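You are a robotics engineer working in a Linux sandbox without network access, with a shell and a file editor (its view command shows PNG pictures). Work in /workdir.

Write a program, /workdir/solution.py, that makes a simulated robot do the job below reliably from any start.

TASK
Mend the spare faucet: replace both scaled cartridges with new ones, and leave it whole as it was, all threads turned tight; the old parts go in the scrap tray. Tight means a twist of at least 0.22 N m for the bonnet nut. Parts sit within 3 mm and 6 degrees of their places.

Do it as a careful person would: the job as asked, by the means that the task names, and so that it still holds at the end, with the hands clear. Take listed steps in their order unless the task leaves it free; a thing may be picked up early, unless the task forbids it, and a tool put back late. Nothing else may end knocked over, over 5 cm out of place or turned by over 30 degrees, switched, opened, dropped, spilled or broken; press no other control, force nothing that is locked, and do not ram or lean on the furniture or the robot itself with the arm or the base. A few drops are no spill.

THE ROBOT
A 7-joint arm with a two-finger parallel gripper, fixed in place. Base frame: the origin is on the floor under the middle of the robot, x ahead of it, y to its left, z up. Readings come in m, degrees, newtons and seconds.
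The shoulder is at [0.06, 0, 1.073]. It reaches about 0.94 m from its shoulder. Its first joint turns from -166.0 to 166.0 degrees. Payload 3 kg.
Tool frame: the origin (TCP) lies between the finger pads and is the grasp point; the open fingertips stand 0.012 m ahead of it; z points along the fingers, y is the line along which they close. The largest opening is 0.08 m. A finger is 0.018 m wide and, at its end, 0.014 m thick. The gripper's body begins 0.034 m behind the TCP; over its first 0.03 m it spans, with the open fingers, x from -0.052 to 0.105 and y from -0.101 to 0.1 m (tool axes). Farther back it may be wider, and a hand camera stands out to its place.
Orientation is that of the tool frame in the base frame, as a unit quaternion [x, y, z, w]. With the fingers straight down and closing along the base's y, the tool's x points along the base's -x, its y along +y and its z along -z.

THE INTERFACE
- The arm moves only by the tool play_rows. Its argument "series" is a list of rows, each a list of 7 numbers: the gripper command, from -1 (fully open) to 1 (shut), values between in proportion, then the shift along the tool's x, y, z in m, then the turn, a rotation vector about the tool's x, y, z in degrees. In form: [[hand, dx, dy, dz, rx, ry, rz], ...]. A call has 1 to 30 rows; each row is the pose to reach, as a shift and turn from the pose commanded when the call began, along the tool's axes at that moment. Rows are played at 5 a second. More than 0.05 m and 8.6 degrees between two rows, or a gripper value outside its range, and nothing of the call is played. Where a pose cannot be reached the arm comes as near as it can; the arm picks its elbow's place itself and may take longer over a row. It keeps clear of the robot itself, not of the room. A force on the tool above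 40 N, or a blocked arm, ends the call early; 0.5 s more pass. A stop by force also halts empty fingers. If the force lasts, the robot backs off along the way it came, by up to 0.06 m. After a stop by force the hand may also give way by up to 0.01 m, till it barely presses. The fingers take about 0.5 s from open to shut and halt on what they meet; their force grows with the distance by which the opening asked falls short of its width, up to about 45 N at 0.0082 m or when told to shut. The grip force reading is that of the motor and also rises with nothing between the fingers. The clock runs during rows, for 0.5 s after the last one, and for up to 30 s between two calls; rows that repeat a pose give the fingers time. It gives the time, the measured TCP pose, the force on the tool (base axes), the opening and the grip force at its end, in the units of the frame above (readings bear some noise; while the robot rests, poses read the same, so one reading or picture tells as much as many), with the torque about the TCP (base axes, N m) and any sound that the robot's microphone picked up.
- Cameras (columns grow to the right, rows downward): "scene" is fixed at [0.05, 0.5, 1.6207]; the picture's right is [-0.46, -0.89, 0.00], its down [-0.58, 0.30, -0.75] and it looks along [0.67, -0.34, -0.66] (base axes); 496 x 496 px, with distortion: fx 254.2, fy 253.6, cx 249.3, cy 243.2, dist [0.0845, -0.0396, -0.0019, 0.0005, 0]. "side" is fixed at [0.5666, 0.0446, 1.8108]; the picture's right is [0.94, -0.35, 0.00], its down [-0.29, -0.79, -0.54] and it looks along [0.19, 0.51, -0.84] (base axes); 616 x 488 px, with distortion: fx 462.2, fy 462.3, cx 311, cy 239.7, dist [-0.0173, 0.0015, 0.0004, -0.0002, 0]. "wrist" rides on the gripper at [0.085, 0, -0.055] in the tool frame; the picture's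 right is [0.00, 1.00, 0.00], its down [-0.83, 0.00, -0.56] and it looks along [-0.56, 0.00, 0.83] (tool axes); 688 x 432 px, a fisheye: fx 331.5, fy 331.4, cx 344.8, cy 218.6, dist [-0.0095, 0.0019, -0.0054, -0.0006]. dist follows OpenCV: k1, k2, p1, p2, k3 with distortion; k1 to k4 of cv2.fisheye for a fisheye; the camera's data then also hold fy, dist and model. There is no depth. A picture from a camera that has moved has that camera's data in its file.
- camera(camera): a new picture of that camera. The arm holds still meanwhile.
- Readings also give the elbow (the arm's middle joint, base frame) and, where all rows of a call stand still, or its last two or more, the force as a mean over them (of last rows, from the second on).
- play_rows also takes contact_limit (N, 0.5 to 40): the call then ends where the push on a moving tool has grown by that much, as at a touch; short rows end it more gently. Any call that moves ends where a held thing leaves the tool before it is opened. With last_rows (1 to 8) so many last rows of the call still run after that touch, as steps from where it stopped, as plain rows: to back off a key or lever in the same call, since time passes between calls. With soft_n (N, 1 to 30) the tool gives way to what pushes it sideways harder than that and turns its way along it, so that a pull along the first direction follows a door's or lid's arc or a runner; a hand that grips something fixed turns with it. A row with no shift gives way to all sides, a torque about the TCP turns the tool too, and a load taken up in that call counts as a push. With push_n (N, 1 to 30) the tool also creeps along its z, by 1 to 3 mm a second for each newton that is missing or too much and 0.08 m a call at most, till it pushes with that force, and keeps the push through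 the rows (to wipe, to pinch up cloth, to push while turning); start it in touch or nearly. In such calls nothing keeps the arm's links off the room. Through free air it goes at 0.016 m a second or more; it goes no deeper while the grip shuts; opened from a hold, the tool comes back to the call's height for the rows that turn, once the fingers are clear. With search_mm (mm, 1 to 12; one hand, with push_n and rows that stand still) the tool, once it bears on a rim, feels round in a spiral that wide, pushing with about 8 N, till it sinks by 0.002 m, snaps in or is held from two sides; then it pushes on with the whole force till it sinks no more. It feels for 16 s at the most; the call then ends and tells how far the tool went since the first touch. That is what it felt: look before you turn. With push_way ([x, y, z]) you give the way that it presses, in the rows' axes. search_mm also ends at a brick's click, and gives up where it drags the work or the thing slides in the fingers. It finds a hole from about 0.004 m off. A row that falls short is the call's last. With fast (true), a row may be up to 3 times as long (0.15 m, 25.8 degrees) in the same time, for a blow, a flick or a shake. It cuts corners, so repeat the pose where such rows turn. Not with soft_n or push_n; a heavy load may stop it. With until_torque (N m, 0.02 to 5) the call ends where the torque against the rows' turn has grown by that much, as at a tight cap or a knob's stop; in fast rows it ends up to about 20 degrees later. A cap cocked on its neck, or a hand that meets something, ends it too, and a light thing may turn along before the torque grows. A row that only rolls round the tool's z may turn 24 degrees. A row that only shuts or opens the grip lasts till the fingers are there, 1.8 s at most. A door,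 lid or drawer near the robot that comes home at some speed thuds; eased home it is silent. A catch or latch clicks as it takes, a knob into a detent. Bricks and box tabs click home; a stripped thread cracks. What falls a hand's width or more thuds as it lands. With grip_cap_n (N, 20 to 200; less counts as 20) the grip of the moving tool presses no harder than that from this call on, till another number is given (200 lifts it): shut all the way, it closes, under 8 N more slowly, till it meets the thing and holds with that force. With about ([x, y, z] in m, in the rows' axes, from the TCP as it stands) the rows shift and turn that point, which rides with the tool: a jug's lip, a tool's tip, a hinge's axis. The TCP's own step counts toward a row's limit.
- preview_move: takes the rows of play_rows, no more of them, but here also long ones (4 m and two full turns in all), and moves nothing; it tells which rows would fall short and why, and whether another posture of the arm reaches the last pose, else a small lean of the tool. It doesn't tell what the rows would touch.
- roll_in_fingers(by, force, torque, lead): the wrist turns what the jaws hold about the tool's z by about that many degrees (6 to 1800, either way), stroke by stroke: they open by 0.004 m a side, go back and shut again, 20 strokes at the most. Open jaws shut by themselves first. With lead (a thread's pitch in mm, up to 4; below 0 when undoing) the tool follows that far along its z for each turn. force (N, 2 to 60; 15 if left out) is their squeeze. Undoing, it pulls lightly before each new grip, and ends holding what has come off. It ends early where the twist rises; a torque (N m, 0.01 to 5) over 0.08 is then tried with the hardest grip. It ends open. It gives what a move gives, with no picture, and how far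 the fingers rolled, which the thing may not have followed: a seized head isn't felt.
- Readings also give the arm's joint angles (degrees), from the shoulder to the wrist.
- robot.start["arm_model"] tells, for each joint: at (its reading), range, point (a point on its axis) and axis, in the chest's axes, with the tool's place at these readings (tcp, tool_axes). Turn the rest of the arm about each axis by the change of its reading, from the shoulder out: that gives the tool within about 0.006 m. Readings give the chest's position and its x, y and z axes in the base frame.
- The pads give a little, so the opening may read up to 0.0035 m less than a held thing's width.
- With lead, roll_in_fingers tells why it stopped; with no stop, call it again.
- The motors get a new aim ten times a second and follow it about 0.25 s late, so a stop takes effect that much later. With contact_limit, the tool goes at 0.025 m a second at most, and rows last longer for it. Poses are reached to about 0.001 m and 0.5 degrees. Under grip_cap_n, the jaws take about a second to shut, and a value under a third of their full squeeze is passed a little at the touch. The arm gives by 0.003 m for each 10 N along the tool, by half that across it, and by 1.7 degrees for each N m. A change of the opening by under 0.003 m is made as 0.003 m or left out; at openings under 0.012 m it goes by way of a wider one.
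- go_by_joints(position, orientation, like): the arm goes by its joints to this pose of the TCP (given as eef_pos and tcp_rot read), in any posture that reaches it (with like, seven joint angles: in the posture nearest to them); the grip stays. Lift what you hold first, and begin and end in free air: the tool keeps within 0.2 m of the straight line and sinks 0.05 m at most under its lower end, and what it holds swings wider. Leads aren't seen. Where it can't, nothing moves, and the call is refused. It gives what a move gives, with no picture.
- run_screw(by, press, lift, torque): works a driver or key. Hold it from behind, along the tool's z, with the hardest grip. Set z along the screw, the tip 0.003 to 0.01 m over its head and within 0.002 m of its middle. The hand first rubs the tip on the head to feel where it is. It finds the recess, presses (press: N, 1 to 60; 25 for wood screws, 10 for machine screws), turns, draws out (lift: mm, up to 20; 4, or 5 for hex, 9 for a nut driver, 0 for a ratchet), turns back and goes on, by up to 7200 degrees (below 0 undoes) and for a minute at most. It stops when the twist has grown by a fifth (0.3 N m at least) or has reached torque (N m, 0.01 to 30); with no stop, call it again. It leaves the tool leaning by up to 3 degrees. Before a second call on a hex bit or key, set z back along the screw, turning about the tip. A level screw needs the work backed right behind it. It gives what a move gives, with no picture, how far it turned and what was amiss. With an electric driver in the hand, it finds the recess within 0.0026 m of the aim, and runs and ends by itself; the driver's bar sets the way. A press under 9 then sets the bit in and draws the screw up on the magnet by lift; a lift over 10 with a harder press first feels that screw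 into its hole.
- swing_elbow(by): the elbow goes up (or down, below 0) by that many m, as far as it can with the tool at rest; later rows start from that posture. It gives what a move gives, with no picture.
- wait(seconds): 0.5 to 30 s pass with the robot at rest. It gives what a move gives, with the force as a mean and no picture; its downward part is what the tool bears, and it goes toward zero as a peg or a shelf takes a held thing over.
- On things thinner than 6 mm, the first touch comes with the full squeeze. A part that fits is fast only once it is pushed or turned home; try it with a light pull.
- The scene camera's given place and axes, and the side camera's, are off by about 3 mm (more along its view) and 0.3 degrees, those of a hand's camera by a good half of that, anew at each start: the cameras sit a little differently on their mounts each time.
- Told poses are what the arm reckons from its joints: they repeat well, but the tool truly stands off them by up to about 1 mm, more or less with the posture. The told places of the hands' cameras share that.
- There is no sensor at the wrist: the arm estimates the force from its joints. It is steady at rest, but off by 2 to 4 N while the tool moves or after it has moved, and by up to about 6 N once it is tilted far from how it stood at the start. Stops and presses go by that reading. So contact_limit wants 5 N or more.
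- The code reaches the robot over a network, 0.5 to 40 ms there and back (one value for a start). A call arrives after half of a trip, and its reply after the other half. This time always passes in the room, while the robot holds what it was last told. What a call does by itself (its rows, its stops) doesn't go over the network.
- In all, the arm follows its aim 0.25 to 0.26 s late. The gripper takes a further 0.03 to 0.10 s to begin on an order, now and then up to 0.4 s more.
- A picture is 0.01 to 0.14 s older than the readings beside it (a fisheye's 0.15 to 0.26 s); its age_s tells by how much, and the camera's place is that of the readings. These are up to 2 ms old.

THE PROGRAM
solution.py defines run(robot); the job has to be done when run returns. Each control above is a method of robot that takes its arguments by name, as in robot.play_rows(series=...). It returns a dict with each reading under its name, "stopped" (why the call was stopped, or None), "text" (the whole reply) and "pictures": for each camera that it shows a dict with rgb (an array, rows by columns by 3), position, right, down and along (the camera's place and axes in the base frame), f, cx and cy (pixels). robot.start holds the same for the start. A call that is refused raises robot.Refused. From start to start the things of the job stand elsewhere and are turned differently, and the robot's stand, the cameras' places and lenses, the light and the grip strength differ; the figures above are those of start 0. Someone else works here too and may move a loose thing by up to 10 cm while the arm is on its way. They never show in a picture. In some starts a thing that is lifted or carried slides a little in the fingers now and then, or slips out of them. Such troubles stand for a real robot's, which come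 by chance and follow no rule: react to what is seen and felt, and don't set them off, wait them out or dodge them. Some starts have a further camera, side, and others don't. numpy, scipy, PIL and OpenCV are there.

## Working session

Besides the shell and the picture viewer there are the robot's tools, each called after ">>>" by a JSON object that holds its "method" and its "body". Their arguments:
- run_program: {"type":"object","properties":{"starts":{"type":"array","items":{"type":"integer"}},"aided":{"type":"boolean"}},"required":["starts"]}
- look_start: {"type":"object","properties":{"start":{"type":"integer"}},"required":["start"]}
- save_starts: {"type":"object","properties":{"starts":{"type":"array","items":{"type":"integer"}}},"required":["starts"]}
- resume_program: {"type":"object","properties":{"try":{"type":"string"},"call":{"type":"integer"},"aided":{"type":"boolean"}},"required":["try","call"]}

Start 0 reads:
time: 0.0
eef_pos: [0.5208, 0.1756, 1.2096]
tcp_rot: [0.0, 1.0, 0.0, 0.0]
wrist_force: [-0.1, 0.1, 0.1]
moment: [0.0, -0.01, 0.01]
grip_width: 0.0799
gripper_force: 0.0
joint angles: [18.9, -12.4, 1.8, 112.0, 0.4, 80.4, 20.6]
elbow: [0.071, 0.0069, 1.3992]
chest position: [-0.0001, -0.0001, 1.0728]
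chest axes: [[1.0, 0.0, 0.0], [0.0, 1.0, 0.0], [0.0, 0.0, 1.0]]
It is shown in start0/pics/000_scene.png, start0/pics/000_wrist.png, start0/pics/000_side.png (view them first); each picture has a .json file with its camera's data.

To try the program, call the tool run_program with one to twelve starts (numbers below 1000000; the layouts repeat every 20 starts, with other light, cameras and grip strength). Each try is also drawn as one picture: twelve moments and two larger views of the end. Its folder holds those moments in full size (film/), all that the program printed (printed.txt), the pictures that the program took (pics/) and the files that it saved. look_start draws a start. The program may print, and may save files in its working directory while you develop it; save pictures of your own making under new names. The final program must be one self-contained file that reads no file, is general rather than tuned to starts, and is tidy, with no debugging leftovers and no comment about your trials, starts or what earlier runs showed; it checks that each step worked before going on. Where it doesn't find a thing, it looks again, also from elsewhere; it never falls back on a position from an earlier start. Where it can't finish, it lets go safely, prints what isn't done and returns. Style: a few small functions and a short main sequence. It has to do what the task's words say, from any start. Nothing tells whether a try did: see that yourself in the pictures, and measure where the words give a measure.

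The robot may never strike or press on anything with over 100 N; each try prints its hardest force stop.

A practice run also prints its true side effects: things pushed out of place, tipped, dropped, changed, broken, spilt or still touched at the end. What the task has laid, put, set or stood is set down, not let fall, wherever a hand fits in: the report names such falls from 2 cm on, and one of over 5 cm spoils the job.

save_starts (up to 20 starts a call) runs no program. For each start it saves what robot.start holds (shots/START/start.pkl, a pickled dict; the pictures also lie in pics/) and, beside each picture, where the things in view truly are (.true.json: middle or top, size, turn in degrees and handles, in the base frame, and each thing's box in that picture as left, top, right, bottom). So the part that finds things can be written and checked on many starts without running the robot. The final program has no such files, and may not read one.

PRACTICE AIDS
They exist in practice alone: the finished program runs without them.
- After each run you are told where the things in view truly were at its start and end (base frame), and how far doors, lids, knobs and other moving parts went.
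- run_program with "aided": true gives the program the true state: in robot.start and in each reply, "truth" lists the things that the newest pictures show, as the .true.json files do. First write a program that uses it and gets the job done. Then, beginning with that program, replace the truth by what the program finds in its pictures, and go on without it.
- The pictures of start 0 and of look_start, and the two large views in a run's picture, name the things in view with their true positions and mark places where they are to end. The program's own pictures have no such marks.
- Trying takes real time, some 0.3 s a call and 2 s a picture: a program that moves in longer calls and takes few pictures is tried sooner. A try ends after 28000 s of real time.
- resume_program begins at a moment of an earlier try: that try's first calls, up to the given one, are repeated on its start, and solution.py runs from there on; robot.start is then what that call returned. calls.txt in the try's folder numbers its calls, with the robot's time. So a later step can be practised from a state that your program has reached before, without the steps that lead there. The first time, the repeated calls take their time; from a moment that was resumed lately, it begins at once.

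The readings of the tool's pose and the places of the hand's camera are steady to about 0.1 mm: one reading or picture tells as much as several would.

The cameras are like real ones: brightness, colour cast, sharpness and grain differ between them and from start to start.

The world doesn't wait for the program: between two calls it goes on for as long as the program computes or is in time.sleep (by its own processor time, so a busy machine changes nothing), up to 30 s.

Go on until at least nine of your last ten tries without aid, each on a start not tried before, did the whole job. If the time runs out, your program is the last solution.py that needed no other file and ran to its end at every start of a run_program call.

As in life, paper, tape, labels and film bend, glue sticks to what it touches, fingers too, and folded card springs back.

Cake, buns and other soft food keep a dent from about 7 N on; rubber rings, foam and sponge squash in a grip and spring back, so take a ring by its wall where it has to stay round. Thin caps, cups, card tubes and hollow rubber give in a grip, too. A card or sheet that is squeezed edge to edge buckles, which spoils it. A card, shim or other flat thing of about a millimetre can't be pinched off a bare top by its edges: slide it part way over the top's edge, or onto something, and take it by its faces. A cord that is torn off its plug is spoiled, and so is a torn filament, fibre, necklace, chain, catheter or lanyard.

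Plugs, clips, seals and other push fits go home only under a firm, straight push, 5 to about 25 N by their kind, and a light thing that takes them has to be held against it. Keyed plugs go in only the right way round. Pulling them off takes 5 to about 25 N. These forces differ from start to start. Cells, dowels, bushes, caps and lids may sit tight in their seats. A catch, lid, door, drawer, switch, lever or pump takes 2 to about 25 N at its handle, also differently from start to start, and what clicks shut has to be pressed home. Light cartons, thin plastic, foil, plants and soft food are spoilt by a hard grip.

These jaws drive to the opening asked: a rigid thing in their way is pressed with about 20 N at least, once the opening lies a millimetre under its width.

```bash
cd /workdir; ls -laR . | head -50; cat start0/pics/*.json; nproc; free -g; python3 -c "import cv2, scipy, numpy; print(cv2.__version__, scipy.__version__, numpy.__version__)"; pip list 2>/dev/null
```

```text
.:
total 16
drwxr-xr-x  4 agent agent 4096 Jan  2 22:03 .
drwxr-xr-x 22 root  root  4096 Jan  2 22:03 ..
drwxr-xr-x  2 agent agent 4096 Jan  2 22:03 pics
drwxr-xr-x  3 agent agent 4096 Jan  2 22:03 start0

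./pics:
total 8
drwxr-xr-x 2 agent agent 4096 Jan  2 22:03 .
drwxr-xr-x 4 agent agent 4096 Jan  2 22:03 ..

./start0:
total 12
drwxr-xr-x 3 agent agent 4096 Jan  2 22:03 .
drwxr-xr-x 4 agent agent 4096 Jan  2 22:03 ..
drwxr-xr-x 2 agent agent 4096 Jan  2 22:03 pics

./start0/pics:
total 1304
drwxr-xr-x 2 agent agent   4096 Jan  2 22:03 .
drwxr-xr-x 3 agent agent   4096 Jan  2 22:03 ..
-rw-r--r-- 1 agent agent    273 Jan  1  1970 000_scene.json
-rw-r--r-- 1 agent agent 390221 Jan  1  1970 000_scene.png
-rw-r--r-- 1 agent agent    276 Jan  1  1970 000_side.json
-rw-r--r-- 1 agent agent 457325 Jan  1  1970 000_side.png
-rw-r--r-- 1 agent agent    271 Jan  1  1970 000_wrist.json
-rw-r--r-- 1 agent agent 460140 Jan  1  1970 000_wrist.png
{"position": [0.05, 0.5, 1.6207], "right": [-0.4552, -0.8904, 0.0], "down": [-0.5844, 0.2988, -0.7545], "along": [0.6718, -0.3435, -0.6563], "f": 254.2, "cx": 249.3, "cy": 243.2, "fy": 253.6, "dist": [0.0845, -0.0396, -0.0019, 0.0005, 0], "model": "radial", "age_s": 0.072}{"position": [0.5666, 0.0446, 1.8108], "right": [0.9381, -0.3464, 0.0], "down": [-0.2916, -0.7897, -0.5398], "along": [0.187, 0.5064, -0.8418], "f": 462.2, "cx": 311.0, "cy": 239.7, "fy": 462.3, "dist": [-0.0173, 0.0015, 0.0004, -0.0002, 0], "model": "radial", "age_s": 0.073}{"position": [0.4364, 0.1757, 1.2636], "right": [0.0004, 1.0, -0.0003], "down": [0.827, -0.0002, 0.562], "along": [0.562, -0.0005, -0.827], "f": 331.5, "cx": 344.8, "cy": 218.6, "fy": 331.4, "dist": [-0.0095, 0.0019, -0.0054, -0.0006], "model": "fisheye", "age_s": 0.248}2
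               total        used        free      shared  buff/cache   available
Mem:               3           0           3           0           0           3
Swap:              0           0           0
4.12.0 1.16.1 2.3.5
```

View /workdir/start0/pics/000_scene.png

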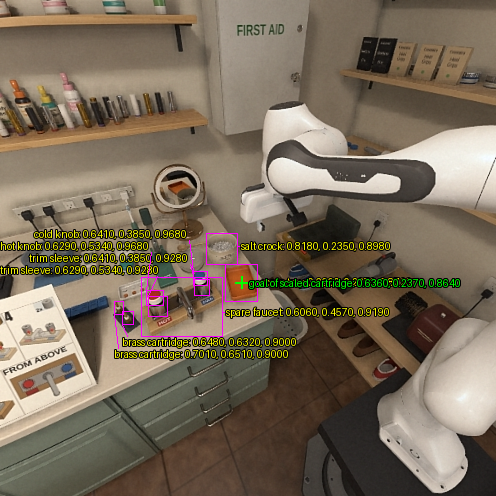

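View /workdir/start0/pics/000_wrist.png

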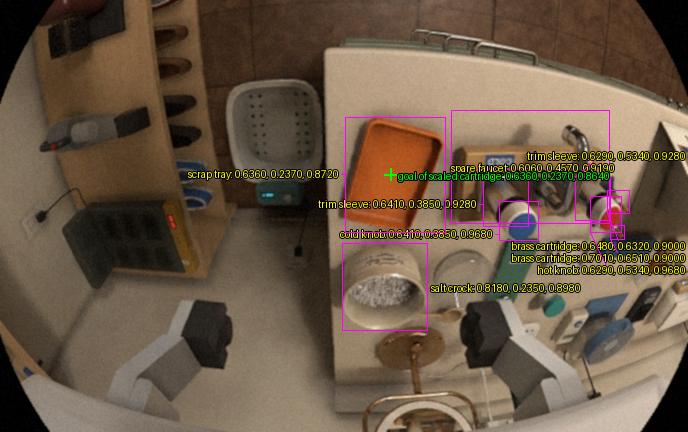

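View /workdir/start0/pics/000_side.png

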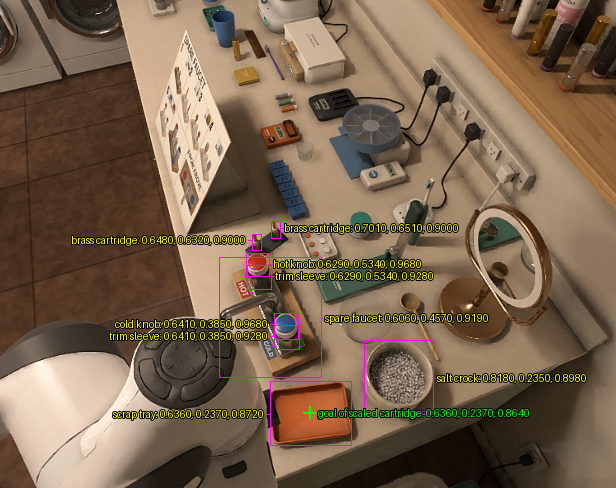

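>>> {"method": "save_starts", "body": {"starts": [0,1,2,3,4,5,6,7,8,9,10,11,12,13,14,15,16,17,18,19]}}

```text
shots/0: start.pkl, pics/000_scene.true.json, pics/000_wrist.true.json, pics/000_side.true.json
shots/1: start.pkl, pics/000_scene.true.json, pics/000_wrist.true.json, pics/000_side.true.json
shots/2: start.pkl, pics/000_scene.true.json, pics/000_wrist.true.json, pics/000_side.true.json
shots/3: start.pkl, pics/000_scene.true.json, pics/000_wrist.true.json, pics/000_side.true.json
shots/4: start.pkl, pics/000_scene.true.json, pics/000_wrist.true.json, pics/000_side.true.json
shots/5: start.pkl, pics/000_scene.true.json, pics/000_wrist.true.json, pics/000_side.true.json
shots/6: start.pkl, pics/000_scene.true.json, pics/000_wrist.true.json, pics/000_side.true.json
shots/7: start.pkl, pics/000_scene.true.json, pics/000_wrist.true.json, pics/000_side.true.json
shots/8: start.pkl, pics/000_scene.true.json, pics/000_wrist.true.json, pics/000_side.true.json
shots/9: start.pkl, pics/000_scene.true.json, pics/000_wrist.true.json, pics/000_side.true.json
shots/10: start.pkl, pics/000_scene.true.json, pics/000_wrist.true.json, pics/000_side.true.json
shots/11: start.pkl, pics/000_scene.true.json, pics/000_wrist.true.json, pics/000_side.true.json
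shots/12: start.pkl, pics/000_scene.true.json, pics/000_wrist.true.json, pics/000_side.true.json
shots/13: start.pkl, pics/000_scene.true.json, pics/000_wrist.true.json, pics/000_side.true.json
shots/14: start.pkl, pics/000_scene.true.json, pics/000_wrist.true.json, pics/000_side.true.json
shots/15: start.pkl, pics/000_scene.true.json, pics/000_wrist.true.json, pics/000_side.true.json
shots/16: start.pkl, pics/000_scene.true.json, pics/000_wrist.true.json, pics/000_side.true.json
shots/17: start.pkl, pics/000_scene.true.json, pics/000_wrist.true.json, pics/000_side.true.json
shots/18: start.pkl, pics/000_scene.true.json, pics/000_wrist.true.json, pics/000_side.true.json
shots/19: start.pkl, pics/000_scene.true.json, pics/000_wrist.true.json, pics/000_side.true.json
```

```bash
cd /workdir; ls shots/0 shots/0/pics; cat shots/0/pics/000_scene.true.json; echo; python3 -c "
import pickle
d=pickle.load(open('shots/0/start.pkl','rb'))
for k,v in d.items():
    if k=='pictures':
        for c,p in v.items():
            print(c,{a:(b if a!='rgb' else b.shape) for a,b in p.items()})
    else: print(k,':',v)
"
```

```text
shots/0:
pics
start.pkl

shots/0/pics:
000_scene.json
000_scene.png
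000_scene.true.json
000_side.json
000_side.png
000_side.true.json
000_wrist.json
000_wrist.png
000_wrist.true.json
{"time_s": 0.0, "things": [{"name": "spare faucet", "centre": [0.606, 0.457, 0.919], "size": [0.25, 0.169, 0.118], "yaw": -86.0, "tilt": 0, "foot_top_z": [0.86, 0.978], "box": [141, 277, 222, 336]}, {"name": "brass cartridge", "centre": [0.648, 0.632, 0.9], "size": [0.018, 0.018, 0.068], "yaw": -70.0, "tilt": 0, "foot_top_z": [0.866, 0.934], "box": [122, 311, 133, 324]}, {"name": "trim sleeve", "centre": [0.629, 0.534, 0.928], "size": [0.048, 0.048, 0.044], "yaw": -86.0, "tilt": 0, "foot_top_z": [0.906, 0.95], "box": [148, 296, 167, 316]}, {"name": "brass cartridge", "centre": [0.701, 0.651, 0.9], "size": [0.018, 0.018, 0.068], "yaw": -70.0, "tilt": 0, "foot_top_z": [0.866, 0.934], "box": [114, 301, 123, 314]}, {"name": "trim sleeve", "centre": [0.641, 0.385, 0.928], "size": [0.048, 0.048, 0.044], "yaw": -86.0, "tilt": 0, "foot_top_z": [0.906, 0.95], "box": [194, 279, 209, 295]}, {"name": "hot knob", "centre": [0.629, 0.534, 0.968], "size": [0.044, 0.044, 0.034], "yaw": -86.0, "tilt": 0, "foot_top_z": [0.951, 0.985], "box": [146, 290, 163, 305]}, {"name": "cold knob", "centre": [0.641, 0.385, 0.968], "size": [0.044, 0.044, 0.034], "yaw": -86.0, "tilt": 0, "foot_top_z": [0.951, 0.985], "box": [193, 271, 207, 285]}, {"name": "scrap tray", "top": [0.636, 0.237, 0.864], "size": [0.088, 0.138], "yaw": -103.0}, {"name": "scrap tray", "centre": [0.636, 0.237, 0.872], "size": [0.1, 0.15, 0.024], "yaw": -103.0, "tilt": 0, "foot_top_z": [0.86, 0.884], "box": [225, 264, 257, 301]}, {"name": "salt crock", "centre": [0.818, 0.235, 0.898], "size": [0.128, 0.125, 0.075], "yaw": -90.0, "tilt": 0, "foot_top_z": [0.86, 0.935], "box": [206, 233, 237, 264]}]}
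stopped : None
text : time: 0.0
eef_pos: [0.5208, 0.1756, 1.2096]
tcp_rot: [0.0, 1.0, 0.0, 0.0]
wrist_force: [-0.1, 0.1, 0.1]
moment: [0.0, -0.01, 0.01]
grip_width: 0.0799
gripper_force: 0.0
joint angles: [18.9, -12.4, 1.8, 112.0, 0.4, 80.4, 20.6]
elbow: [0.071, 0.0069, 1.3992]
chest position: [-0.0001, -0.0001, 1.0728]
chest axes: [[1.0, 0.0, 0.0], [0.0, 1.0, 0.0], [0.0, 0.0, 1.0]]
time : 0.0
eef_pos : [0.5208, 0.1756, 1.2096]
tcp_rot : [0.0, 1.0, 0.0, 0.0]
wrist_force : [-0.1, 0.1, 0.1]
moment : [0.0, -0.01, 0.01]
grip_width : 0.0799
gripper_force : 0.0
joint angles : [18.9, -12.4, 1.8, 112.0, 0.4, 80.4, 20.6]
elbow : [0.071, 0.0069, 1.3992]
chest position : [-0.0001, -0.0001, 1.0728]
chest axes : [[1.0, 0.0, 0.0], [0.0, 1.0, 0.0], [0.0, 0.0, 1.0]]
scene {'position': array([0.05  , 0.5   , 1.6207]), 'right': array([-0.4552, -0.8904,  0.    ]), 'down': array([-0.5844,  0.2988, -0.7545]), 'along': array([ 0.6718, -0.3435, -0.6563]), 'f': 254.2, 'cx': 249.3, 'cy': 243.2, 'fy': 253.6, 'dist': array([ 0.0845, -0.0396, -0.0019,  0.0005,  0.    ]), 'model': 'radial', 'age_s': 0.072, 'rgb': (496, 496, 3)}
wrist {'position': array([0.4364, 0.1757, 1.2636]), 'right': array([ 4.e-04,  1.e+00, -3.e-04]), 'down': array([ 8.27e-01, -2.00e-04,  5.62e-01]), 'along': array([ 5.62e-01, -5.00e-04, -8.27e-01]), 'f': 331.5, 'cx': 344.8, 'cy': 218.6, 'fy': 331.4, 'dist': array([-0.0095,  0.0019, -0.0054, -0.0006]), 'model': 'fisheye', 'age_s': 0.248, 'rgb': (432, 688, 3)}
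side {'position': array([0.5666, 0.0446, 1.8108]), 'right': array([ 0.9381, -0.3464,  0.    ]), 'down': array([-0.2916, -0.7897, -0.5398]), 'along': array([ 0.187 ,  0.5064, -0.8418]), 'f': 462.2, 'cx': 311.0, 'cy': 239.7, 'fy': 462.3, 'dist': array([-0.0173,  0.0015,  0.0004, -0.0002,  0.    ]), 'model': 'radial', 'age_s': 0.073, 'rgb': (488, 616, 3)}
arm_model : {'at': [18.88, -12.37, 1.79, 111.96, 0.38, 80.45, 20.56], 'range': [[-164.0, 164.0], [-99.0, 99.0], [-164.0, 164.0], [6.0, 174.0], [-164.0, 164.0], [-33.0, 179.0], [-209.0, 119.0]], 'point': [[0.06, 0.0, 0.0], [0.06, 0.0, 0.0], [-0.0041, -0.0219, 0.3087], [0.0713, 0.0066, 0.3263], [0.4385, 0.1449, 0.3437], [0.4385, 0.1449, 0.3437], [0.5208, 0.1757, 0.2366]], 'axis': [[0.0, 0.0, 1.0], [-0.3235, 0.9462, 0.0], [-0.2028, -0.0693, 0.9768], [-0.3522, 0.9359, -0.0067], [0.9232, 0.3462, -0.1666], [-0.3511, 0.9363, -0.0002], [-0.0006, -0.0004, -1.0]], 'slides': [False, False, False, False, False, False, False], 'tcp': [0.5208, 0.1757, 0.1366], 'tool_axes': [[-1.0, 0.0, 0.0006], [0.0, 1.0, -0.0004], [-0.0006, -0.0004, -1.0]]}
```

```bash
cd /workdir; python3 -c "
import json,pickle,glob
for s in range(20):
    d=pickle.load(open(f'shots/{s}/start.pkl','rb'))
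    print('---',s,d['eef_pos'],d['tcp_rot'],list(d['pictures']), d.get('chest position'))
    seen={}
    for f in glob.glob(f'shots/{s}/pics/*.true.json'):
        t=json.load(open(f))
        if isinstance(t,dict): t=t.get('things',t)
        for o in t:
            key=json.dumps({k:v for k,v in o.items() if k!='box'})
            seen[key]=1
    for k in sorted(seen): print('  ',k)
" | cut -c1-230
```

```text
--- 0 [0.5208, 0.1756, 1.2096] [0.0, 1.0, 0.0, 0.0] ['scene', 'wrist', 'side'] [-0.0001, -0.0001, 1.0728]
   {"name": "brass cartridge", "centre": [0.648, 0.632, 0.9], "size": [0.018, 0.018, 0.068], "yaw": -70.0, "tilt": 0, "foot_top_z": [0.866, 0.934]}
   {"name": "brass cartridge", "centre": [0.701, 0.651, 0.9], "size": [0.018, 0.018, 0.068], "yaw": -70.0, "tilt": 0, "foot_top_z": [0.866, 0.934]}
   {"name": "cold knob", "centre": [0.641, 0.385, 0.968], "size": [0.044, 0.044, 0.034], "yaw": -86.0, "tilt": 0, "foot_top_z": [0.951, 0.985]}
   {"name": "hot knob", "centre": [0.629, 0.534, 0.968], "size": [0.044, 0.044, 0.034], "yaw": -86.0, "tilt": 0, "foot_top_z": [0.951, 0.985]}
   {"name": "salt crock", "centre": [0.818, 0.235, 0.898], "size": [0.128, 0.125, 0.075], "yaw": -90.0, "tilt": 0, "foot_top_z": [0.86, 0.935]}
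   {"name": "scrap tray", "centre": [0.636, 0.237, 0.872], "size": [0.1, 0.15, 0.024], "yaw": -103.0, "tilt": 0, "foot_top_z": [0.86, 0.884]}
   {"name": "scrap tray", "top": [0.636, 0.237, 0.864], "size": [0.088, 0.138], "yaw": -103.0}
   {"name": "spare faucet", "centre": [0.606, 0.457, 0.919], "size": [0.25, 0.169, 0.118], "yaw": -86.0, "tilt": 0, "foot_top_z": [0.86, 0.978]}
   {"name": "trim sleeve", "centre": [0.629, 0.534, 0.928], "size": [0.048, 0.048, 0.044], "yaw": -86.0, "tilt": 0, "foot_top_z": [0.906, 0.95]}
   {"name": "trim sleeve", "centre": [0.641, 0.385, 0.928], "size": [0.048, 0.048, 0.044], "yaw": -86.0, "tilt": 0, "foot_top_z": [0.906, 0.95]}
--- 1 [0.2825, 0.279, 1.1998] [-0.001, 1.0, -0.001, -0.001] ['scene', 'wrist', 'side'] [0.0, 0.0001, 1.0731]
   {"name": "brass cartridge", "centre": [0.461, 0.533, 0.894], "size": [0.018, 0.018, 0.068], "yaw": 79.0, "tilt": 0, "foot_top_z": [0.86, 0.928]}
   {"name": "brass cartridge", "centre": [0.587, 0.596, 0.894], "size": [0.018, 0.018, 0.068], "yaw": -35.0, "tilt": 0, "foot_top_z": [0.86, 0.928]}
   {"name": "cold knob", "centre": [0.557, 0.283, 0.968], "size": [0.044, 0.044, 0.034], "yaw": -99.0, "tilt": 0, "foot_top_z": [0.951, 0.985]}
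   {"name": "hot knob", "centre": [0.58, 0.432, 0.968], "size": [0.044, 0.044, 0.034], "yaw": -99.0, "tilt": 0, "foot_top_z": [0.951, 0.985]}
   {"name": "scrap tray", "centre": [0.52, 0.154, 0.872], "size": [0.1, 0.15, 0.024], "yaw": -88.0, "tilt": 0, "foot_top_z": [0.86, 0.884]}
   {"name": "scrap tray", "top": [0.52, 0.154, 0.864], "size": [0.088, 0.138], "yaw": -88.0}
   {"name": "spare faucet", "centre": [0.539, 0.362, 0.919], "size": [0.25, 0.169, 0.118], "yaw": -99.0, "tilt": 0, "foot_top_z": [0.86, 0.978]}
   {"name": "trim sleeve", "centre": [0.557, 0.283, 0.928], "size": [0.048, 0.048, 0.044], "yaw": -99.0, "tilt": 0, "foot_top_z": [0.906, 0.95]}
   {"name": "trim sleeve", "centre": [0.58, 0.432, 0.928], "size": [0.048, 0.048, 0.044], "yaw": -99.0, "tilt": 0, "foot_top_z": [0.906, 0.95]}
--- 2 [0.4051, 0.267, 1.228] [0.0, 1.0, 0.0, 0.0] ['scene', 'wrist', 'side'] [0.0, -0.0001, 1.0729]
   {"name": "brass cartridge", "centre": [0.351, 0.663, 0.894], "size": [0.018, 0.018, 0.068], "yaw": 19.0, "tilt": 0, "foot_top_z": [0.86, 0.928]}
   {"name": "brass cartridge", "centre": [0.58, 0.725, 0.894], "size": [0.018, 0.018, 0.068], "yaw": 117.0, "tilt": 0, "foot_top_z": [0.86, 0.928]}
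   {"name": "cold knob", "centre": [0.481, 0.42, 0.968], "size": [0.044, 0.044, 0.034], "yaw": -95.0, "tilt": 0, "foot_top_z": [0.951, 0.985]}
   {"name": "hot knob", "centre": [0.495, 0.569, 0.968], "size": [0.044, 0.044, 0.034], "yaw": -95.0, "tilt": 0, "foot_top_z": [0.951, 0.985]}
   {"name": "salt crock", "centre": [0.668, 0.285, 0.898], "size": [0.128, 0.125, 0.075], "yaw": -90.0, "tilt": 0, "foot_top_z": [0.86, 0.935]}
   {"name": "scrap tray", "centre": [0.478, 0.272, 0.872], "size": [0.1, 0.15, 0.024], "yaw": -92.0, "tilt": 0, "foot_top_z": [0.86, 0.884]}
   {"name": "scrap tray", "top": [0.478, 0.272, 0.864], "size": [0.088, 0.138], "yaw": -92.0}
   {"name": "spare faucet", "centre": [0.459, 0.497, 0.919], "size": [0.25, 0.169, 0.118], "yaw": -95.0, "tilt": 0, "foot_top_z": [0.86, 0.978]}
   {"name": "trim sleeve", "centre": [0.481, 0.42, 0.928], "size": [0.048, 0.048, 0.044], "yaw": -95.0, "tilt": 0, "foot_top_z": [0.906, 0.95]}
   {"name": "trim sleeve", "centre": [0.495, 0.569, 0.928], "size": [0.048, 0.048, 0.044], "yaw": -95.0, "tilt": 0, "foot_top_z": [0.906, 0.95]}
--- 3 [0.4094, 0.2604, 1.2182] [0.0, 1.0, 0.0, 0.0] ['scene', 'wrist', 'side'] [-0.0, 0.0002, 1.073]
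   {"name": "brass cartridge", "centre": [0.408, 0.665, 0.894], "size": [0.018, 0.018, 0.068], "yaw": -14.0, "tilt": 0, "foot_top_z": [0.86, 0.928]}
   {"name": "brass cartridge", "centre": [0.624, 0.601, 0.894], "size": [0.018, 0.018, 0.068], "yaw": -172.0, "tilt": 0, "foot_top_z": [0.86, 0.928]}
   {"name": "cold knob", "centre": [0.504, 0.418, 0.968], "size": [0.044, 0.044, 0.034], "yaw": -93.0, "tilt": 0, "foot_top_z": [0.951, 0.985]}
   {"name": "hot knob", "centre": [0.512, 0.568, 0.968], "size": [0.044, 0.044, 0.034], "yaw": -93.0, "tilt": 0, "foot_top_z": [0.951, 0.985]}
   {"name": "scrap tray", "centre": [0.467, 0.284, 0.872], "size": [0.1, 0.15, 0.024], "yaw": -93.0, "tilt": 0, "foot_top_z": [0.86, 0.884]}
   {"name": "scrap tray", "top": [0.467, 0.284, 0.864], "size": [0.088, 0.138], "yaw": -93.0}
   {"name": "spare faucet", "centre": [0.478, 0.494, 0.919], "size": [0.25, 0.169, 0.118], "yaw": -93.0, "tilt": 0, "foot_top_z": [0.86, 0.978]}
   {"name": "trim sleeve", "centre": [0.504, 0.418, 0.928], "size": [0.048, 0.048, 0.044], "yaw": -93.0, "tilt": 0, "foot_top_z": [0.906, 0.95]}
   {"name": "trim sleeve", "centre": [0.512, 0.568, 0.928], "size": [0.048, 0.048, 0.044], "yaw": -93.0, "tilt": 0, "foot_top_z": [0.906, 0.95]}
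--- 4 [0.0342, 0.5216, 1.2207] [0.0, 1.0, 0.002, 0.0] ['scene', 'wrist', 'side'] [-0.0001, 0.0001, 1.0729]
   {"name": "brass cartridge", "centre": [0.591, 0.5, 0.894], "size": [0.018, 0.018, 0.068], "yaw": -52.0, "tilt": 0, "foot_top_z": [0.86, 0.928]}
   {"name": "brass cartridge", "centre": [0.596, 0.582, 0.894], "size": [0.018, 0.018, 0.068], "yaw": 54.0, "tilt": 0, "foot_top_z": [0.86, 0.928]}
   {"name": "cold knob", "centre": [0.483, 0.381, 0.968], "size": [0.044, 0.044, 0.034], "yaw": -86.0, "tilt": 0, "foot_top_z": [0.951, 0.985]}
   {"name": "hot knob", "centre": [0.472, 0.53, 0.968], "size": [0.044, 0.044, 0.034], "yaw": -86.0, "tilt": 0, "foot_top_z": [0.951, 0.985]}
   {"name": "scrap tray", "top": [0.528, 0.233, 0.864], "size": [0.088, 0.138], "yaw": -85.0}
   {"name": "spare faucet", "centre": [0.448, 0.453, 0.919], "size": [0.25, 0.169, 0.118], "yaw": -86.0, "tilt": 0, "foot_top_z": [0.86, 0.978]}
   {"name": "trim sleeve", "centre": [0.472, 0.53, 0.928], "size": [0.048, 0.048, 0.044], "yaw": -86.0, "tilt": 0, "foot_top_z": [0.906, 0.95]}
   {"name": "trim sleeve", "centre": [0.483, 0.381, 0.928], "size": [0.048, 0.048, 0.044], "yaw": -86.0, "tilt": 0, "foot_top_z": [0.906, 0.95]}
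--- 5 [0.2895, 0.3356, 1.2134] [0.0, 1.0, 0.0, 0.0] ['scene', 'wrist', 'side'] [-0.0, -0.0001, 1.0732]
   {"name": "brass cartridge", "centre": [0.445, 0.624, 0.894], "size": [0.018, 0.018, 0.068], "yaw": 36.0, "tilt": 0, "foot_top_z": [0.86, 0.928]}
   {"name": "brass cartridge", "centre": [0.455, 0.56, 0.894], "size": [0.018, 0.018, 0.068], "yaw": -65.0, "tilt": 0, "foot_top_z": [0.86, 0.928]}
   {"name": "cold knob", "centre": [0.515, 0.324, 0.968], "size": [0.044, 0.044, 0.034], "yaw": -93.0, "tilt": 0, "foot_top_z": [0.951, 0.985]}
   {"name": "hot knob", "centre": [0.522, 0.474, 0.968], "size": [0.044, 0.044, 0.034], "yaw": -93.0, "tilt": 0, "foot_top_z": [0.951, 0.985]}
   {"name": "scrap tray", "centre": [0.477, 0.185, 0.872], "size": [0.1, 0.15, 0.024], "yaw": -102.0, "tilt": 0, "foot_top_z": [0.86, 0.884]}
   {"name": "scrap tray", "top": [0.477, 0.185, 0.864], "size": [0.088, 0.138], "yaw": -102.0}
   {"name": "spare faucet", "centre": [0.489, 0.4, 0.919], "size": [0.25, 0.169, 0.118], "yaw": -93.0, "tilt": 0, "foot_top_z": [0.86, 0.978]}
   {"name": "trim sleeve", "centre": [0.515, 0.324, 0.928], "size": [0.048, 0.048, 0.044], "yaw": -93.0, "tilt": 0, "foot_top_z": [0.906, 0.95]}
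   {"name": "trim sleeve", "centre": [0.522, 0.474, 0.928], "size": [0.048, 0.048, 0.044], "yaw": -93.0, "tilt": 0, "foot_top_z": [0.906, 0.95]}
--- 6 [0.0863, 0.432, 1.1546] [0.0, 1.0, 0.0, -0.001] ['scene', 'wrist', 'side'] [-0.0001, 0.0001, 1.0731]
   {"name": "brass cartridge", "centre": [0.607, 0.659, 0.9], "size": [0.018, 0.018, 0.068], "yaw": -95.0, "tilt": 0, "foot_top_z": [0.866, 0.934]}
   {"name": "brass cartridge", "centre": [0.667, 0.36, 0.894], "size": [0.018, 0.018, 0.068], "yaw": 94.0, "tilt": 0, "foot_top_z": [0.86, 0.928]}
   {"name": "cold knob", "centre": [0.576, 0.401, 0.968], "size": [0.044, 0.044, 0.034], "yaw": -80.0, "tilt": 0, "foot_top_z": [0.951, 0.985]}
   {"name": "hot knob", "centre": [0.551, 0.549, 0.968], "size": [0.044, 0.044, 0.034], "yaw": -80.0, "tilt": 0, "foot_top_z": [0.951, 0.985]}
   {"name": "scrap tray", "top": [0.555, 0.244, 0.864], "size": [0.088, 0.138], "yaw": -93.0}
   {"name": "spare faucet", "centre": [0.535, 0.47, 0.919], "size": [0.25, 0.169, 0.118], "yaw": -80.0, "tilt": 0, "foot_top_z": [0.86, 0.978]}
   {"name": "trim sleeve", "centre": [0.551, 0.549, 0.928], "size": [0.048, 0.048, 0.044], "yaw": -80.0, "tilt": 0, "foot_top_z": [0.906, 0.95]}
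   {"name": "trim sleeve", "centre": [0.576, 0.401, 0.928], "size": [0.048, 0.048, 0.044], "yaw": -80.0, "tilt": 0, "foot_top_z": [0.906, 0.95]}
--- 7 [0.3768, -0.0097, 1.1414] [-0.001, 1.0, 0.002, -0.002] ['scene', 'wrist', 'side'] [0.0, 0.0001, 1.0729]
   {"name": "brass cartridge", "centre": [0.502, 0.469, 0.894], "size": [0.018, 0.018, 0.068], "yaw": 90.0, "tilt": 0, "foot_top_z": [0.86, 0.928]}
   {"name": "brass cartridge", "centre": [0.705, 0.179, 0.894], "size": [0.018, 0.018, 0.068], "yaw": -73.0, "tilt": 0, "foot_top_z": [0.86, 0.928]}
   {"name": "cold knob", "centre": [0.579, 0.228, 0.968], "size": [0.044, 0.044, 0.034], "yaw": -96.0, "tilt": 0, "foot_top_z": [0.951, 0.985]}
   {"name": "hot knob", "centre": [0.594, 0.377, 0.968], "size": [0.044, 0.044, 0.034], "yaw": -96.0, "tilt": 0, "foot_top_z": [0.951, 0.985]}
   {"name": "scrap tray", "centre": [0.626, 0.087, 0.872], "size": [0.1, 0.15, 0.024], "yaw": -86.0, "tilt": 0, "foot_top_z": [0.86, 0.884]}
   {"name": "scrap tray", "top": [0.626, 0.087, 0.864], "size": [0.088, 0.138], "yaw": -86.0}
   {"name": "spare faucet", "centre": [0.557, 0.305, 0.919], "size": [0.25, 0.169, 0.118], "yaw": -96.0, "tilt": 0, "foot_top_z": [0.86, 0.978]}
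   {"name": "trim sleeve", "centre": [0.579, 0.228, 0.928], "size": [0.048, 0.048, 0.044], "yaw": -96.0, "tilt": 0, "foot_top_z": [0.906, 0.95]}
   {"name": "trim sleeve", "centre": [0.594, 0.377, 0.928], "size": [0.048, 0.048, 0.044], "yaw": -96.0, "tilt": 0, "foot_top_z": [0.906, 0.95]}
--- 8 [0.277, 0.4866, 1.1435] [0.0, 1.0, 0.0, 0.0] ['scene', 'wrist', 'side'] [0.0001, -0.0001, 1.0728]
   {"name": "brass cartridge", "centre": [0.421, 0.735, 0.894], "size": [0.018, 0.018, 0.068], "yaw": -73.0, "tilt": 0, "foot_top_z": [0.86, 0.928]}
   {"name": "brass cartridge", "centre": [0.469, 0.694, 0.894], "size": [0.018, 0.018, 0.068], "yaw": 10.0, "tilt": 0, "foot_top_z": [0.86, 0.928]}
   {"name": "cartridge holder", "centre": [0.555, 0.695, 0.871], "size": [0.044, 0.1, 0.022], "yaw": -90.0, "tilt": 0, "foot_top_z": [0.86, 0.882]}
   {"name": "cold knob", "centre": [0.504, 0.426, 0.968], "size": [0.044, 0.044, 0.034], "yaw": -107.0, "tilt": 0, "foot_top_z": [0.951, 0.985]}
   {"name": "hot knob", "centre": [0.549, 0.569, 0.968], "size": [0.044, 0.044, 0.034], "yaw": -107.0, "tilt": 0, "foot_top_z": [0.951, 0.985]}
   {"name": "scrap tray", "centre": [0.529, 0.274, 0.872], "size": [0.1, 0.15, 0.024], "yaw": -93.0, "tilt": 0, "foot_top_z": [0.86, 0.884]}
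   {"name": "scrap tray", "top": [0.529, 0.274, 0.864], "size": [0.088, 0.138], "yaw": -93.0}
   {"name": "spare faucet", "centre": [0.498, 0.506, 0.919], "size": [0.25, 0.169, 0.118], "yaw": -107.0, "tilt": 0, "foot_top_z": [0.86, 0.978]}
   {"name": "trim sleeve", "centre": [0.504, 0.426, 0.928], "size": [0.048, 0.048, 0.044], "yaw": -107.0, "tilt": 0, "foot_top_z": [0.906, 0.95]}
   {"name": "trim sleeve", "centre": [0.549, 0.569, 0.928], "size": [0.048, 0.048, 0.044], "yaw": -107.0, "tilt": 0, "foot_top_z": [0.906, 0.95]}
--- 9 [0.4295, 0.195, 1.174] [0.0, 1.0, 0.0, 0.0] ['scene', 'wrist', 'side'] [0.0002, 0.0, 1.0732]
   {"name": "brass cartridge", "centre": [0.441, 0.585, 0.894], "size": [0.018, 0.018, 0.068], "yaw": 159.0, "tilt": 0, "foot_top_z": [0.86, 0.928]}
   {"name": "brass cartridge", "centre": [0.546, 0.557, 0.9], "size": [0.018, 0.018, 0.068], "yaw": -66.0, "tilt": 0, "foot_top_z": [0.866, 0.934]}
   {"name": "cold knob", "centre": [0.553, 0.294, 0.968], "size": [0.044, 0.044, 0.034], "yaw": -86.0, "tilt": 0, "foot_top_z": [0.951, 0.985]}
   {"name": "glass blending bowl", "centre": [0.712, 0.272, 0.885], "size": [0.116, 0.116, 0.051], "yaw": -90.0, "tilt": 0, "foot_top_z": [0.86, 0.911]}
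   {"name": "hot knob", "centre": [0.543, 0.443, 0.968], "size": [0.044, 0.044, 0.034], "yaw": -86.0, "tilt": 0, "foot_top_z": [0.951, 0.985]}
   {"name": "salt crock", "centre": [0.718, 0.135, 0.898], "size": [0.128, 0.125, 0.075], "yaw": -90.0, "tilt": 0, "foot_top_z": [0.86, 0.935]}
   {"name": "scrap tray", "centre": [0.51, 0.157, 0.872], "size": [0.1, 0.15, 0.024], "yaw": -82.0, "tilt": 0, "foot_top_z": [0.86, 0.884]}
   {"name": "scrap tray", "top": [0.51, 0.157, 0.864], "size": [0.088, 0.138], "yaw": -82.0}
   {"name": "spare faucet", "centre": [0.518, 0.367, 0.919], "size": [0.25, 0.169, 0.118], "yaw": -86.0, "tilt": 0, "foot_top_z": [0.86, 0.978]}
   {"name": "trim sleeve", "centre": [0.543, 0.443, 0.928], "size": [0.048, 0.048, 0.044], "yaw": -86.0, "tilt": 0, "foot_top_z": [0.906, 0.95]}
   {"name": "trim sleeve", "centre": [0.553, 0.294, 0.928], "size": [0.048, 0.048, 0.044], "yaw": -86.0, "tilt": 0, "foot_top_z": [0.906, 0.95]}
--- 10 [0.126, 0.4558, 1.1342] [-0.001, 1.0, 0.0, 0.0] ['scene', 'wrist', 'side'] [-0.0, 0.0, 1.0731]
   {"name": "brass cartridge", "centre": [0.683, 0.527, 0.894], "size": [0.018, 0.018, 0.068], "yaw": -95.0, "tilt": 0, "foot_top_z": [0.86, 0.928]}
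   {"name": "brass cartridge", "centre": [0.705, 0.362, 0.894], "size": [0.018, 0.018, 0.068], "yaw": -147.0, "tilt": 0, "foot_top_z": [0.86, 0.928]}
   {"name": "cold knob", "centre": [0.589, 0.389, 0.968], "size": [0.044, 0.044, 0.034], "yaw": -93.0, "tilt": 0, "foot_top_z": [0.951, 0.985]}
   {"name": "hot knob", "centre": [0.598, 0.539, 0.968], "size": [0.044, 0.044, 0.034], "yaw": -93.0, "tilt": 0, "foot_top_z": [0.951, 0.985]}
   {"name": "scrap tray", "top": [0.651, 0.235, 0.864], "size": [0.088, 0.138], "yaw": -97.0}
   {"name": "spare faucet", "centre": [0.563, 0.466, 0.919], "size": [0.25, 0.169, 0.118], "yaw": -93.0, "tilt": 0, "foot_top_z": [0.86, 0.978]}
   {"name": "trim sleeve", "centre": [0.589, 0.389, 0.928], "size": [0.048, 0.048, 0.044], "yaw": -93.0, "tilt": 0, "foot_top_z": [0.906, 0.95]}
   {"name": "trim sleeve", "centre": [0.597, 0.539, 0.928], "size": [0.048, 0.048, 0.044], "yaw": -93.0, "tilt": 0, "foot_top_z": [0.906, 0.95]}
--- 11 [0.4479, 0.2201, 1.2233] [0.001, 1.0, 0.0, 0.001] ['scene', 'wrist', 'side'] [0.0001, 0.0001, 1.073]
   {"name": "brass cartridge", "centre": [0.53, 0.648, 0.894], "size": [0.018, 0.018, 0.068], "yaw": -114.0, "tilt": 0, "foot_top_z": [0.86, 0.928]}
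   {"name": "brass cartridge", "centre": [0.694, 0.66, 0.9], "size": [0.018, 0.018, 0.068], "yaw": -111.0, "tilt": 0, "foot_top_z": [0.866, 0.934]}
   {"name": "cold knob", "centre": [0.618, 0.368, 0.968], "size": [0.044, 0.044, 0.034], "yaw": -94.0, "tilt": 0, "foot_top_z": [0.951, 0.985]}
   {"name": "hot knob", "centre": [0.628, 0.518, 0.968], "size": [0.044, 0.044, 0.034], "yaw": -94.0, "tilt": 0, "foot_top_z": [0.951, 0.985]}
   {"name": "scrap tray", "centre": [0.574, 0.223, 0.872], "size": [0.1, 0.15, 0.024], "yaw": -89.0, "tilt": 0, "foot_top_z": [0.86, 0.884]}
   {"name": "scrap tray", "top": [0.574, 0.223, 0.864], "size": [0.088, 0.138], "yaw": -89.0}
   {"name": "spare faucet", "centre": [0.593, 0.445, 0.919], "size": [0.25, 0.169, 0.118], "yaw": -94.0, "tilt": 0, "foot_top_z": [0.86, 0.978]}
   {"name": "trim sleeve", "centre": [0.618, 0.368, 0.928], "size": [0.048, 0.048, 0.044], "yaw": -94.0, "tilt": 0, "foot_top_z": [0.906, 0.95]}
   {"name": "trim sleeve", "centre": [0.628, 0.518, 0.928], "size": [0.048, 0.048, 0.044], "yaw": -94.0, "tilt": 0, "foot_top_z": [0.906, 0.95]}
--- 12 [0.2753, 0.4882, 1.1551] [0.001, 1.0, 0.002, -0.001] ['scene', 'wrist', 'side'] [-0.0002, 0.0, 1.073]
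   {"name": "brass cartridge", "centre": [0.498, 0.692, 0.9], "size": [0.018, 0.018, 0.068], "yaw": -96.0, "tilt": 0, "foot_top_z": [0.866, 0.934]}
   {"name": "brass cartridge", "centre": [0.57, 0.381, 0.894], "size": [0.018, 0.018, 0.068], "yaw": -172.0, "tilt": 0, "foot_top_z": [0.86, 0.928]}
   {"name": "cartridge holder", "centre": [0.526, 0.689, 0.871], "size": [0.044, 0.1, 0.022], "yaw": -96.0, "tilt": 0, "foot_top_z": [0.86, 0.882]}
   {"name": "cold knob", "centre": [0.471, 0.433, 0.968], "size": [0.044, 0.044, 0.034], "yaw": -84.0, "tilt": 0, "foot_top_z": [0.951, 0.985]}
   {"name": "hot knob", "centre": [0.454, 0.582, 0.968], "size": [0.044, 0.044, 0.034], "yaw": -84.0, "tilt": 0, "foot_top_z": [0.951, 0.985]}
   {"name": "scrap tray", "centre": [0.436, 0.29, 0.872], "size": [0.1, 0.15, 0.024], "yaw": -98.0, "tilt": 0, "foot_top_z": [0.86, 0.884]}
   {"name": "scrap tray", "top": [0.436, 0.29, 0.864], "size": [0.088, 0.138], "yaw": -98.0}
   {"name": "spare faucet", "centre": [0.433, 0.504, 0.919], "size": [0.25, 0.169, 0.118], "yaw": -84.0, "tilt": 0, "foot_top_z": [0.86, 0.978]}
   {"name": "trim sleeve", "centre": [0.454, 0.582, 0.928], "size": [0.048, 0.048, 0.044], "yaw": -84.0, "tilt": 0, "foot_top_z": [0.906, 0.95]}
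   {"name": "trim sleeve", "centre": [0.471, 0.433, 0.928], "size": [0.048, 0.048, 0.044], "yaw": -84.0, "tilt": 0, "foot_top_z": [0.906, 0.95]}
--- 13 [0.4968, 0.0786, 1.2366] [0.001, 1.0, 0.0, 0.0] ['scene', 'wrist', 'side'] [-0.0002, 0.0001, 1.073]
   {"name": "brass cartridge", "centre": [0.572, 0.649, 0.894], "size": [0.018, 0.018, 0.068], "yaw": 2.0, "tilt": 0, "foot_top_z": [0.86, 0.928]}
   {"name": "brass cartridge", "centre": [0.631, 0.695, 0.9], "size": [0.018, 0.018, 0.068], "yaw": -98.0, "tilt": 0, "foot_top_z": [0.866, 0.934]}
   {"name": "cold knob", "centre": [0.643, 0.388, 0.968], "size": [0.044, 0.044, 0.034], "yaw": -77.0, "tilt": 0, "foot_top_z": [0.951, 0.985]}
   {"name": "hot knob", "centre": [0.608, 0.534, 0.968], "size": [0.044, 0.044, 0.034], "yaw": -77.0, "tilt": 0, "foot_top_z": [0.951, 0.985]}
   {"name": "scrap tray", "centre": [0.596, 0.243, 0.872], "size": [0.1, 0.15, 0.024], "yaw": -91.0, "tilt": 0, "foot_top_z": [0.86, 0.884]}
   {"name": "scrap tray", "top": [0.596, 0.243, 0.864], "size": [0.088, 0.138], "yaw": -91.0}
   {"name": "spare faucet", "centre": [0.596, 0.454, 0.919], "size": [0.25, 0.169, 0.118], "yaw": -77.0, "tilt": 0, "foot_top_z": [0.86, 0.978]}
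   {"name": "trim sleeve", "centre": [0.608, 0.534, 0.928], "size": [0.048, 0.048, 0.044], "yaw": -77.0, "tilt": 0, "foot_top_z": [0.906, 0.95]}
   {"name": "trim sleeve", "centre": [0.643, 0.388, 0.928], "size": [0.048, 0.048, 0.044], "yaw": -77.0, "tilt": 0, "foot_top_z": [0.906, 0.95]}
--- 14 [0.345, 0.3243, 1.1746] [-0.001, 1.0, -0.001, 0.0] ['scene', 'wrist', 'side'] [-0.0, 0.0001, 1.073]
   {"name": "brass cartridge", "centre": [0.494, 0.672, 0.894], "size": [0.018, 0.018, 0.068], "yaw": -77.0, "tilt": 0, "foot_top_z": [0.86, 0.928]}
   {"name": "brass cartridge", "centre": [0.679, 0.653, 0.894], "size": [0.018, 0.018, 0.068], "yaw": -16.0, "tilt": 0, "foot_top_z": [0.86, 0.928]}
   {"name": "cold knob", "centre": [0.616, 0.394, 0.968], "size": [0.044, 0.044, 0.034], "yaw": -73.0, "tilt": 0, "foot_top_z": [0.951, 0.985]}
   {"name": "hot knob", "centre": [0.572, 0.537, 0.968], "size": [0.044, 0.044, 0.034], "yaw": -73.0, "tilt": 0, "foot_top_z": [0.951, 0.985]}
   {"name": "scrap tray", "centre": [0.565, 0.233, 0.872], "size": [0.1, 0.15, 0.024], "yaw": -94.0, "tilt": 0, "foot_top_z": [0.86, 0.884]}
   {"name": "scrap tray", "top": [0.565, 0.233, 0.864], "size": [0.088, 0.138], "yaw": -94.0}
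   {"name": "spare faucet", "centre": [0.565, 0.457, 0.919], "size": [0.25, 0.169, 0.118], "yaw": -73.0, "tilt": 0, "foot_top_z": [0.86, 0.978]}
   {"name": "trim sleeve", "centre": [0.572, 0.537, 0.928], "size": [0.048, 0.048, 0.044], "yaw": -73.0, "tilt": 0, "foot_top_z": [0.906, 0.95]}
   {"name": "trim sleeve", "centre": [0.616, 0.394, 0.928], "size": [0.048, 0.048, 0.044], "yaw": -73.0, "tilt": 0, "foot_top_z": [0.906, 0.95]}
--- 15 [0.4034, 0.2623, 1.236] [0.0, 1.0, 0.0, 0.0] ['scene', 'wrist', 'side'] [0.0001, 0.0, 1.073]
   {"name": "brass cartridge", "centre": [0.466, 0.582, 0.894], "size": [0.018, 0.018, 0.068], "yaw": -33.0, "tilt": 0, "foot_top_z": [0.86, 0.928]}
   {"name": "brass cartridge", "centre": [0.517, 0.544, 0.894], "size": [0.018, 0.018, 0.068], "yaw": 35.0, "tilt": 0, "foot_top_z": [0.86, 0.928]}
   {"name": "cold knob", "centre": [0.591, 0.269, 0.968], "size": [0.044, 0.044, 0.034], "yaw": -90.0, "tilt": 0, "foot_top_z": [0.951, 0.985]}
   {"name": "hot knob", "centre": [0.592, 0.419, 0.968], "size": [0.044, 0.044, 0.034], "yaw": -90.0, "tilt": 0, "foot_top_z": [0.951, 0.985]}
   {"name": "scrap tray", "centre": [0.517, 0.126, 0.872], "size": [0.1, 0.15, 0.024], "yaw": -84.0, "tilt": 0, "foot_top_z": [0.86, 0.884]}
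   {"name": "scrap tray", "top": [0.517, 0.126, 0.864], "size": [0.088, 0.138], "yaw": -84.0}
   {"name": "spare faucet", "centre": [0.561, 0.344, 0.919], "size": [0.25, 0.169, 0.118], "yaw": -90.0, "tilt": 0, "foot_top_z": [0.86, 0.978]}
   {"name": "trim sleeve", "centre": [0.591, 0.269, 0.928], "size": [0.048, 0.048, 0.044], "yaw": -90.0, "tilt": 0, "foot_top_z": [0.906, 0.95]}
   {"name": "trim sleeve", "centre": [0.592, 0.419, 0.928], "size": [0.048, 0.048, 0.044], "yaw": -90.0, "tilt": 0, "foot_top_z": [0.906, 0.95]}
--- 16 [0.1093, 0.4894, 1.1942] [0.0, 1.0, 0.0, 0.0] ['scene', 'wrist', 'side'] [0.0001, -0.0001, 1.0728]
   {"name": "brass cartridge", "centre": [0.468, 0.678, 0.894], "size": [0.018, 0.018, 0.068], "yaw": -6.0, "tilt": 0, "foot_top_z": [0.86, 0.928]}
   {"name": "brass cartridge", "centre": [0.596, 0.647, 0.9], "size": [0.018, 0.018, 0.068], "yaw": -78.0, "tilt": 0, "foot_top_z": [0.866, 0.934]}
   {"name": "cold knob", "centre": [0.582, 0.382, 0.968], "size": [0.044, 0.044, 0.034], "yaw": -102.0, "tilt": 0, "foot_top_z": [0.951, 0.985]}
   {"name": "hot knob", "centre": [0.613, 0.529, 0.968], "size": [0.044, 0.044, 0.034], "yaw": -102.0, "tilt": 0, "foot_top_z": [0.951, 0.985]}
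   {"name": "scrap tray", "top": [0.566, 0.238, 0.864], "size": [0.088, 0.138], "yaw": -90.0}
   {"name": "spare faucet", "centre": [0.568, 0.462, 0.919], "size": [0.25, 0.169, 0.118], "yaw": -102.0, "tilt": 0, "foot_top_z": [0.86, 0.978]}
   {"name": "trim sleeve", "centre": [0.582, 0.382, 0.928], "size": [0.048, 0.048, 0.044], "yaw": -102.0, "tilt": 0, "foot_top_z": [0.906, 0.95]}
   {"name": "trim sleeve", "centre": [0.613, 0.529, 0.928], "size": [0.048, 0.048, 0.044], "yaw": -102.0, "tilt": 0, "foot_top_z": [0.906, 0.95]}
--- 17 [0.3298, 0.3277, 1.1875] [0.0, 1.0, 0.0, -0.001] ['scene', 'wrist', 'side'] [-0.0001, 0.0, 1.073]
   {"name": "brass cartridge", "centre": [0.526, 0.644, 0.9], "size": [0.018, 0.018, 0.068], "yaw": -105.0, "tilt": 0, "foot_top_z": [0.866, 0.934]}
   {"name": "brass cartridge", "centre": [0.654, 0.338, 0.894], "size": [0.018, 0.018, 0.068], "yaw": 147.0, "tilt": 0, "foot_top_z": [0.86, 0.928]}
   {"name": "cold knob", "centre": [0.551, 0.384, 0.968], "size": [0.044, 0.044, 0.034], "yaw": -92.0, "tilt": 0, "foot_top_z": [0.951, 0.985]}
   {"name": "hot knob", "centre": [0.556, 0.534, 0.968], "size": [0.044, 0.044, 0.034], "yaw": -92.0, "tilt": 0, "foot_top_z": [0.951, 0.985]}
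   {"name": "scrap tray", "centre": [0.608, 0.229, 0.872], "size": [0.1, 0.15, 0.024], "yaw": -86.0, "tilt": 0, "foot_top_z": [0.86, 0.884]}
   {"name": "scrap tray", "top": [0.608, 0.229, 0.864], "size": [0.088, 0.138], "yaw": -86.0}
   {"name": "spare faucet", "centre": [0.524, 0.46, 0.919], "size": [0.25, 0.169, 0.118], "yaw": -92.0, "tilt": 0, "foot_top_z": [0.86, 0.978]}
   {"name": "trim sleeve", "centre": [0.551, 0.384, 0.928], "size": [0.048, 0.048, 0.044], "yaw": -92.0, "tilt": 0, "foot_top_z": [0.906, 0.95]}
   {"name": "trim sleeve", "centre": [0.556, 0.534, 0.928], "size": [0.048, 0.048, 0.044], "yaw": -92.0, "tilt": 0, "foot_top_z": [0.906, 0.95]}
--- 18 [0.2576, 0.3808, 1.2055] [0.0, 1.0, 0.0, 0.0] ['scene', 'wrist', 'side'] [-0.0001, 0.0001, 1.073]
   {"name": "brass cartridge", "centre": [0.44, 0.527, 0.894], "size": [0.018, 0.018, 0.068], "yaw": 126.0, "tilt": 0, "foot_top_z": [0.86, 0.928]}
   {"name": "brass cartridge", "centre": [0.623, 0.443, 0.894], "size": [0.018, 0.018, 0.068], "yaw": -165.0, "tilt": 0, "foot_top_z": [0.86, 0.928]}
   {"name": "cold knob", "centre": [0.503, 0.267, 0.968], "size": [0.044, 0.044, 0.034], "yaw": -91.0, "tilt": 0, "foot_top_z": [0.951, 0.985]}
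   {"name": "hot knob", "centre": [0.506, 0.417, 0.968], "size": [0.044, 0.044, 0.034], "yaw": -91.0, "tilt": 0, "foot_top_z": [0.951, 0.985]}
   {"name": "scrap tray", "top": [0.47, 0.13, 0.864], "size": [0.088, 0.138], "yaw": -80.0}
   {"name": "spare faucet", "centre": [0.475, 0.342, 0.919], "size": [0.25, 0.169, 0.118], "yaw": -91.0, "tilt": 0, "foot_top_z": [0.86, 0.978]}
   {"name": "trim sleeve", "centre": [0.503, 0.267, 0.928], "size": [0.048, 0.048, 0.044], "yaw": -91.0, "tilt": 0, "foot_top_z": [0.906, 0.95]}
   {"name": "trim sleeve", "centre": [0.506, 0.417, 0.928], "size": [0.048, 0.048, 0.044], "yaw": -91.0, "tilt": 0, "foot_top_z": [0.906, 0.95]}
--- 19 [0.3321, 0.2017, 1.1815] [0.001, 1.0, 0.0, 0.0] ['scene', 'wrist', 'side'] [-0.0001, -0.0, 1.0729]
   {"name": "brass cartridge", "centre": [0.535, 0.643, 0.894], "size": [0.018, 0.018, 0.068], "yaw": 95.0, "tilt": 0, "foot_top_z": [0.86, 0.928]}
   {"name": "brass cartridge", "centre": [0.59, 0.61, 0.894], "size": [0.018, 0.018, 0.068], "yaw": 154.0, "tilt": 0, "foot_top_z": [0.86, 0.928]}
   {"name": "cold knob", "centre": [0.485, 0.413, 0.968], "size": [0.044, 0.044, 0.034], "yaw": -90.0, "tilt": 0, "foot_top_z": [0.951, 0.985]}
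   {"name": "hot knob", "centre": [0.486, 0.563, 0.968], "size": [0.044, 0.044, 0.034], "yaw": -90.0, "tilt": 0, "foot_top_z": [0.951, 0.985]}
   {"name": "scrap tray", "centre": [0.474, 0.269, 0.872], "size": [0.1, 0.15, 0.024], "yaw": -92.0, "tilt": 0, "foot_top_z": [0.86, 0.884]}
   {"name": "scrap tray", "top": [0.474, 0.269, 0.864], "size": [0.088, 0.138], "yaw": -92.0}
   {"name": "spare faucet", "centre": [0.456, 0.489, 0.919], "size": [0.25, 0.169, 0.118], "yaw": -90.0, "tilt": 0, "foot_top_z": [0.86, 0.978]}
   {"name": "trim sleeve", "centre": [0.485, 0.413, 0.928], "size": [0.048, 0.048, 0.044], "yaw": -90.0, "tilt": 0, "foot_top_z": [0.906, 0.95]}
   {"name": "trim sleeve", "centre": [0.486, 0.563, 0.928], "size": [0.048, 0.048, 0.044], "yaw": -90.0, "tilt": 0, "foot_top_z": [0.906, 0.95]}
```

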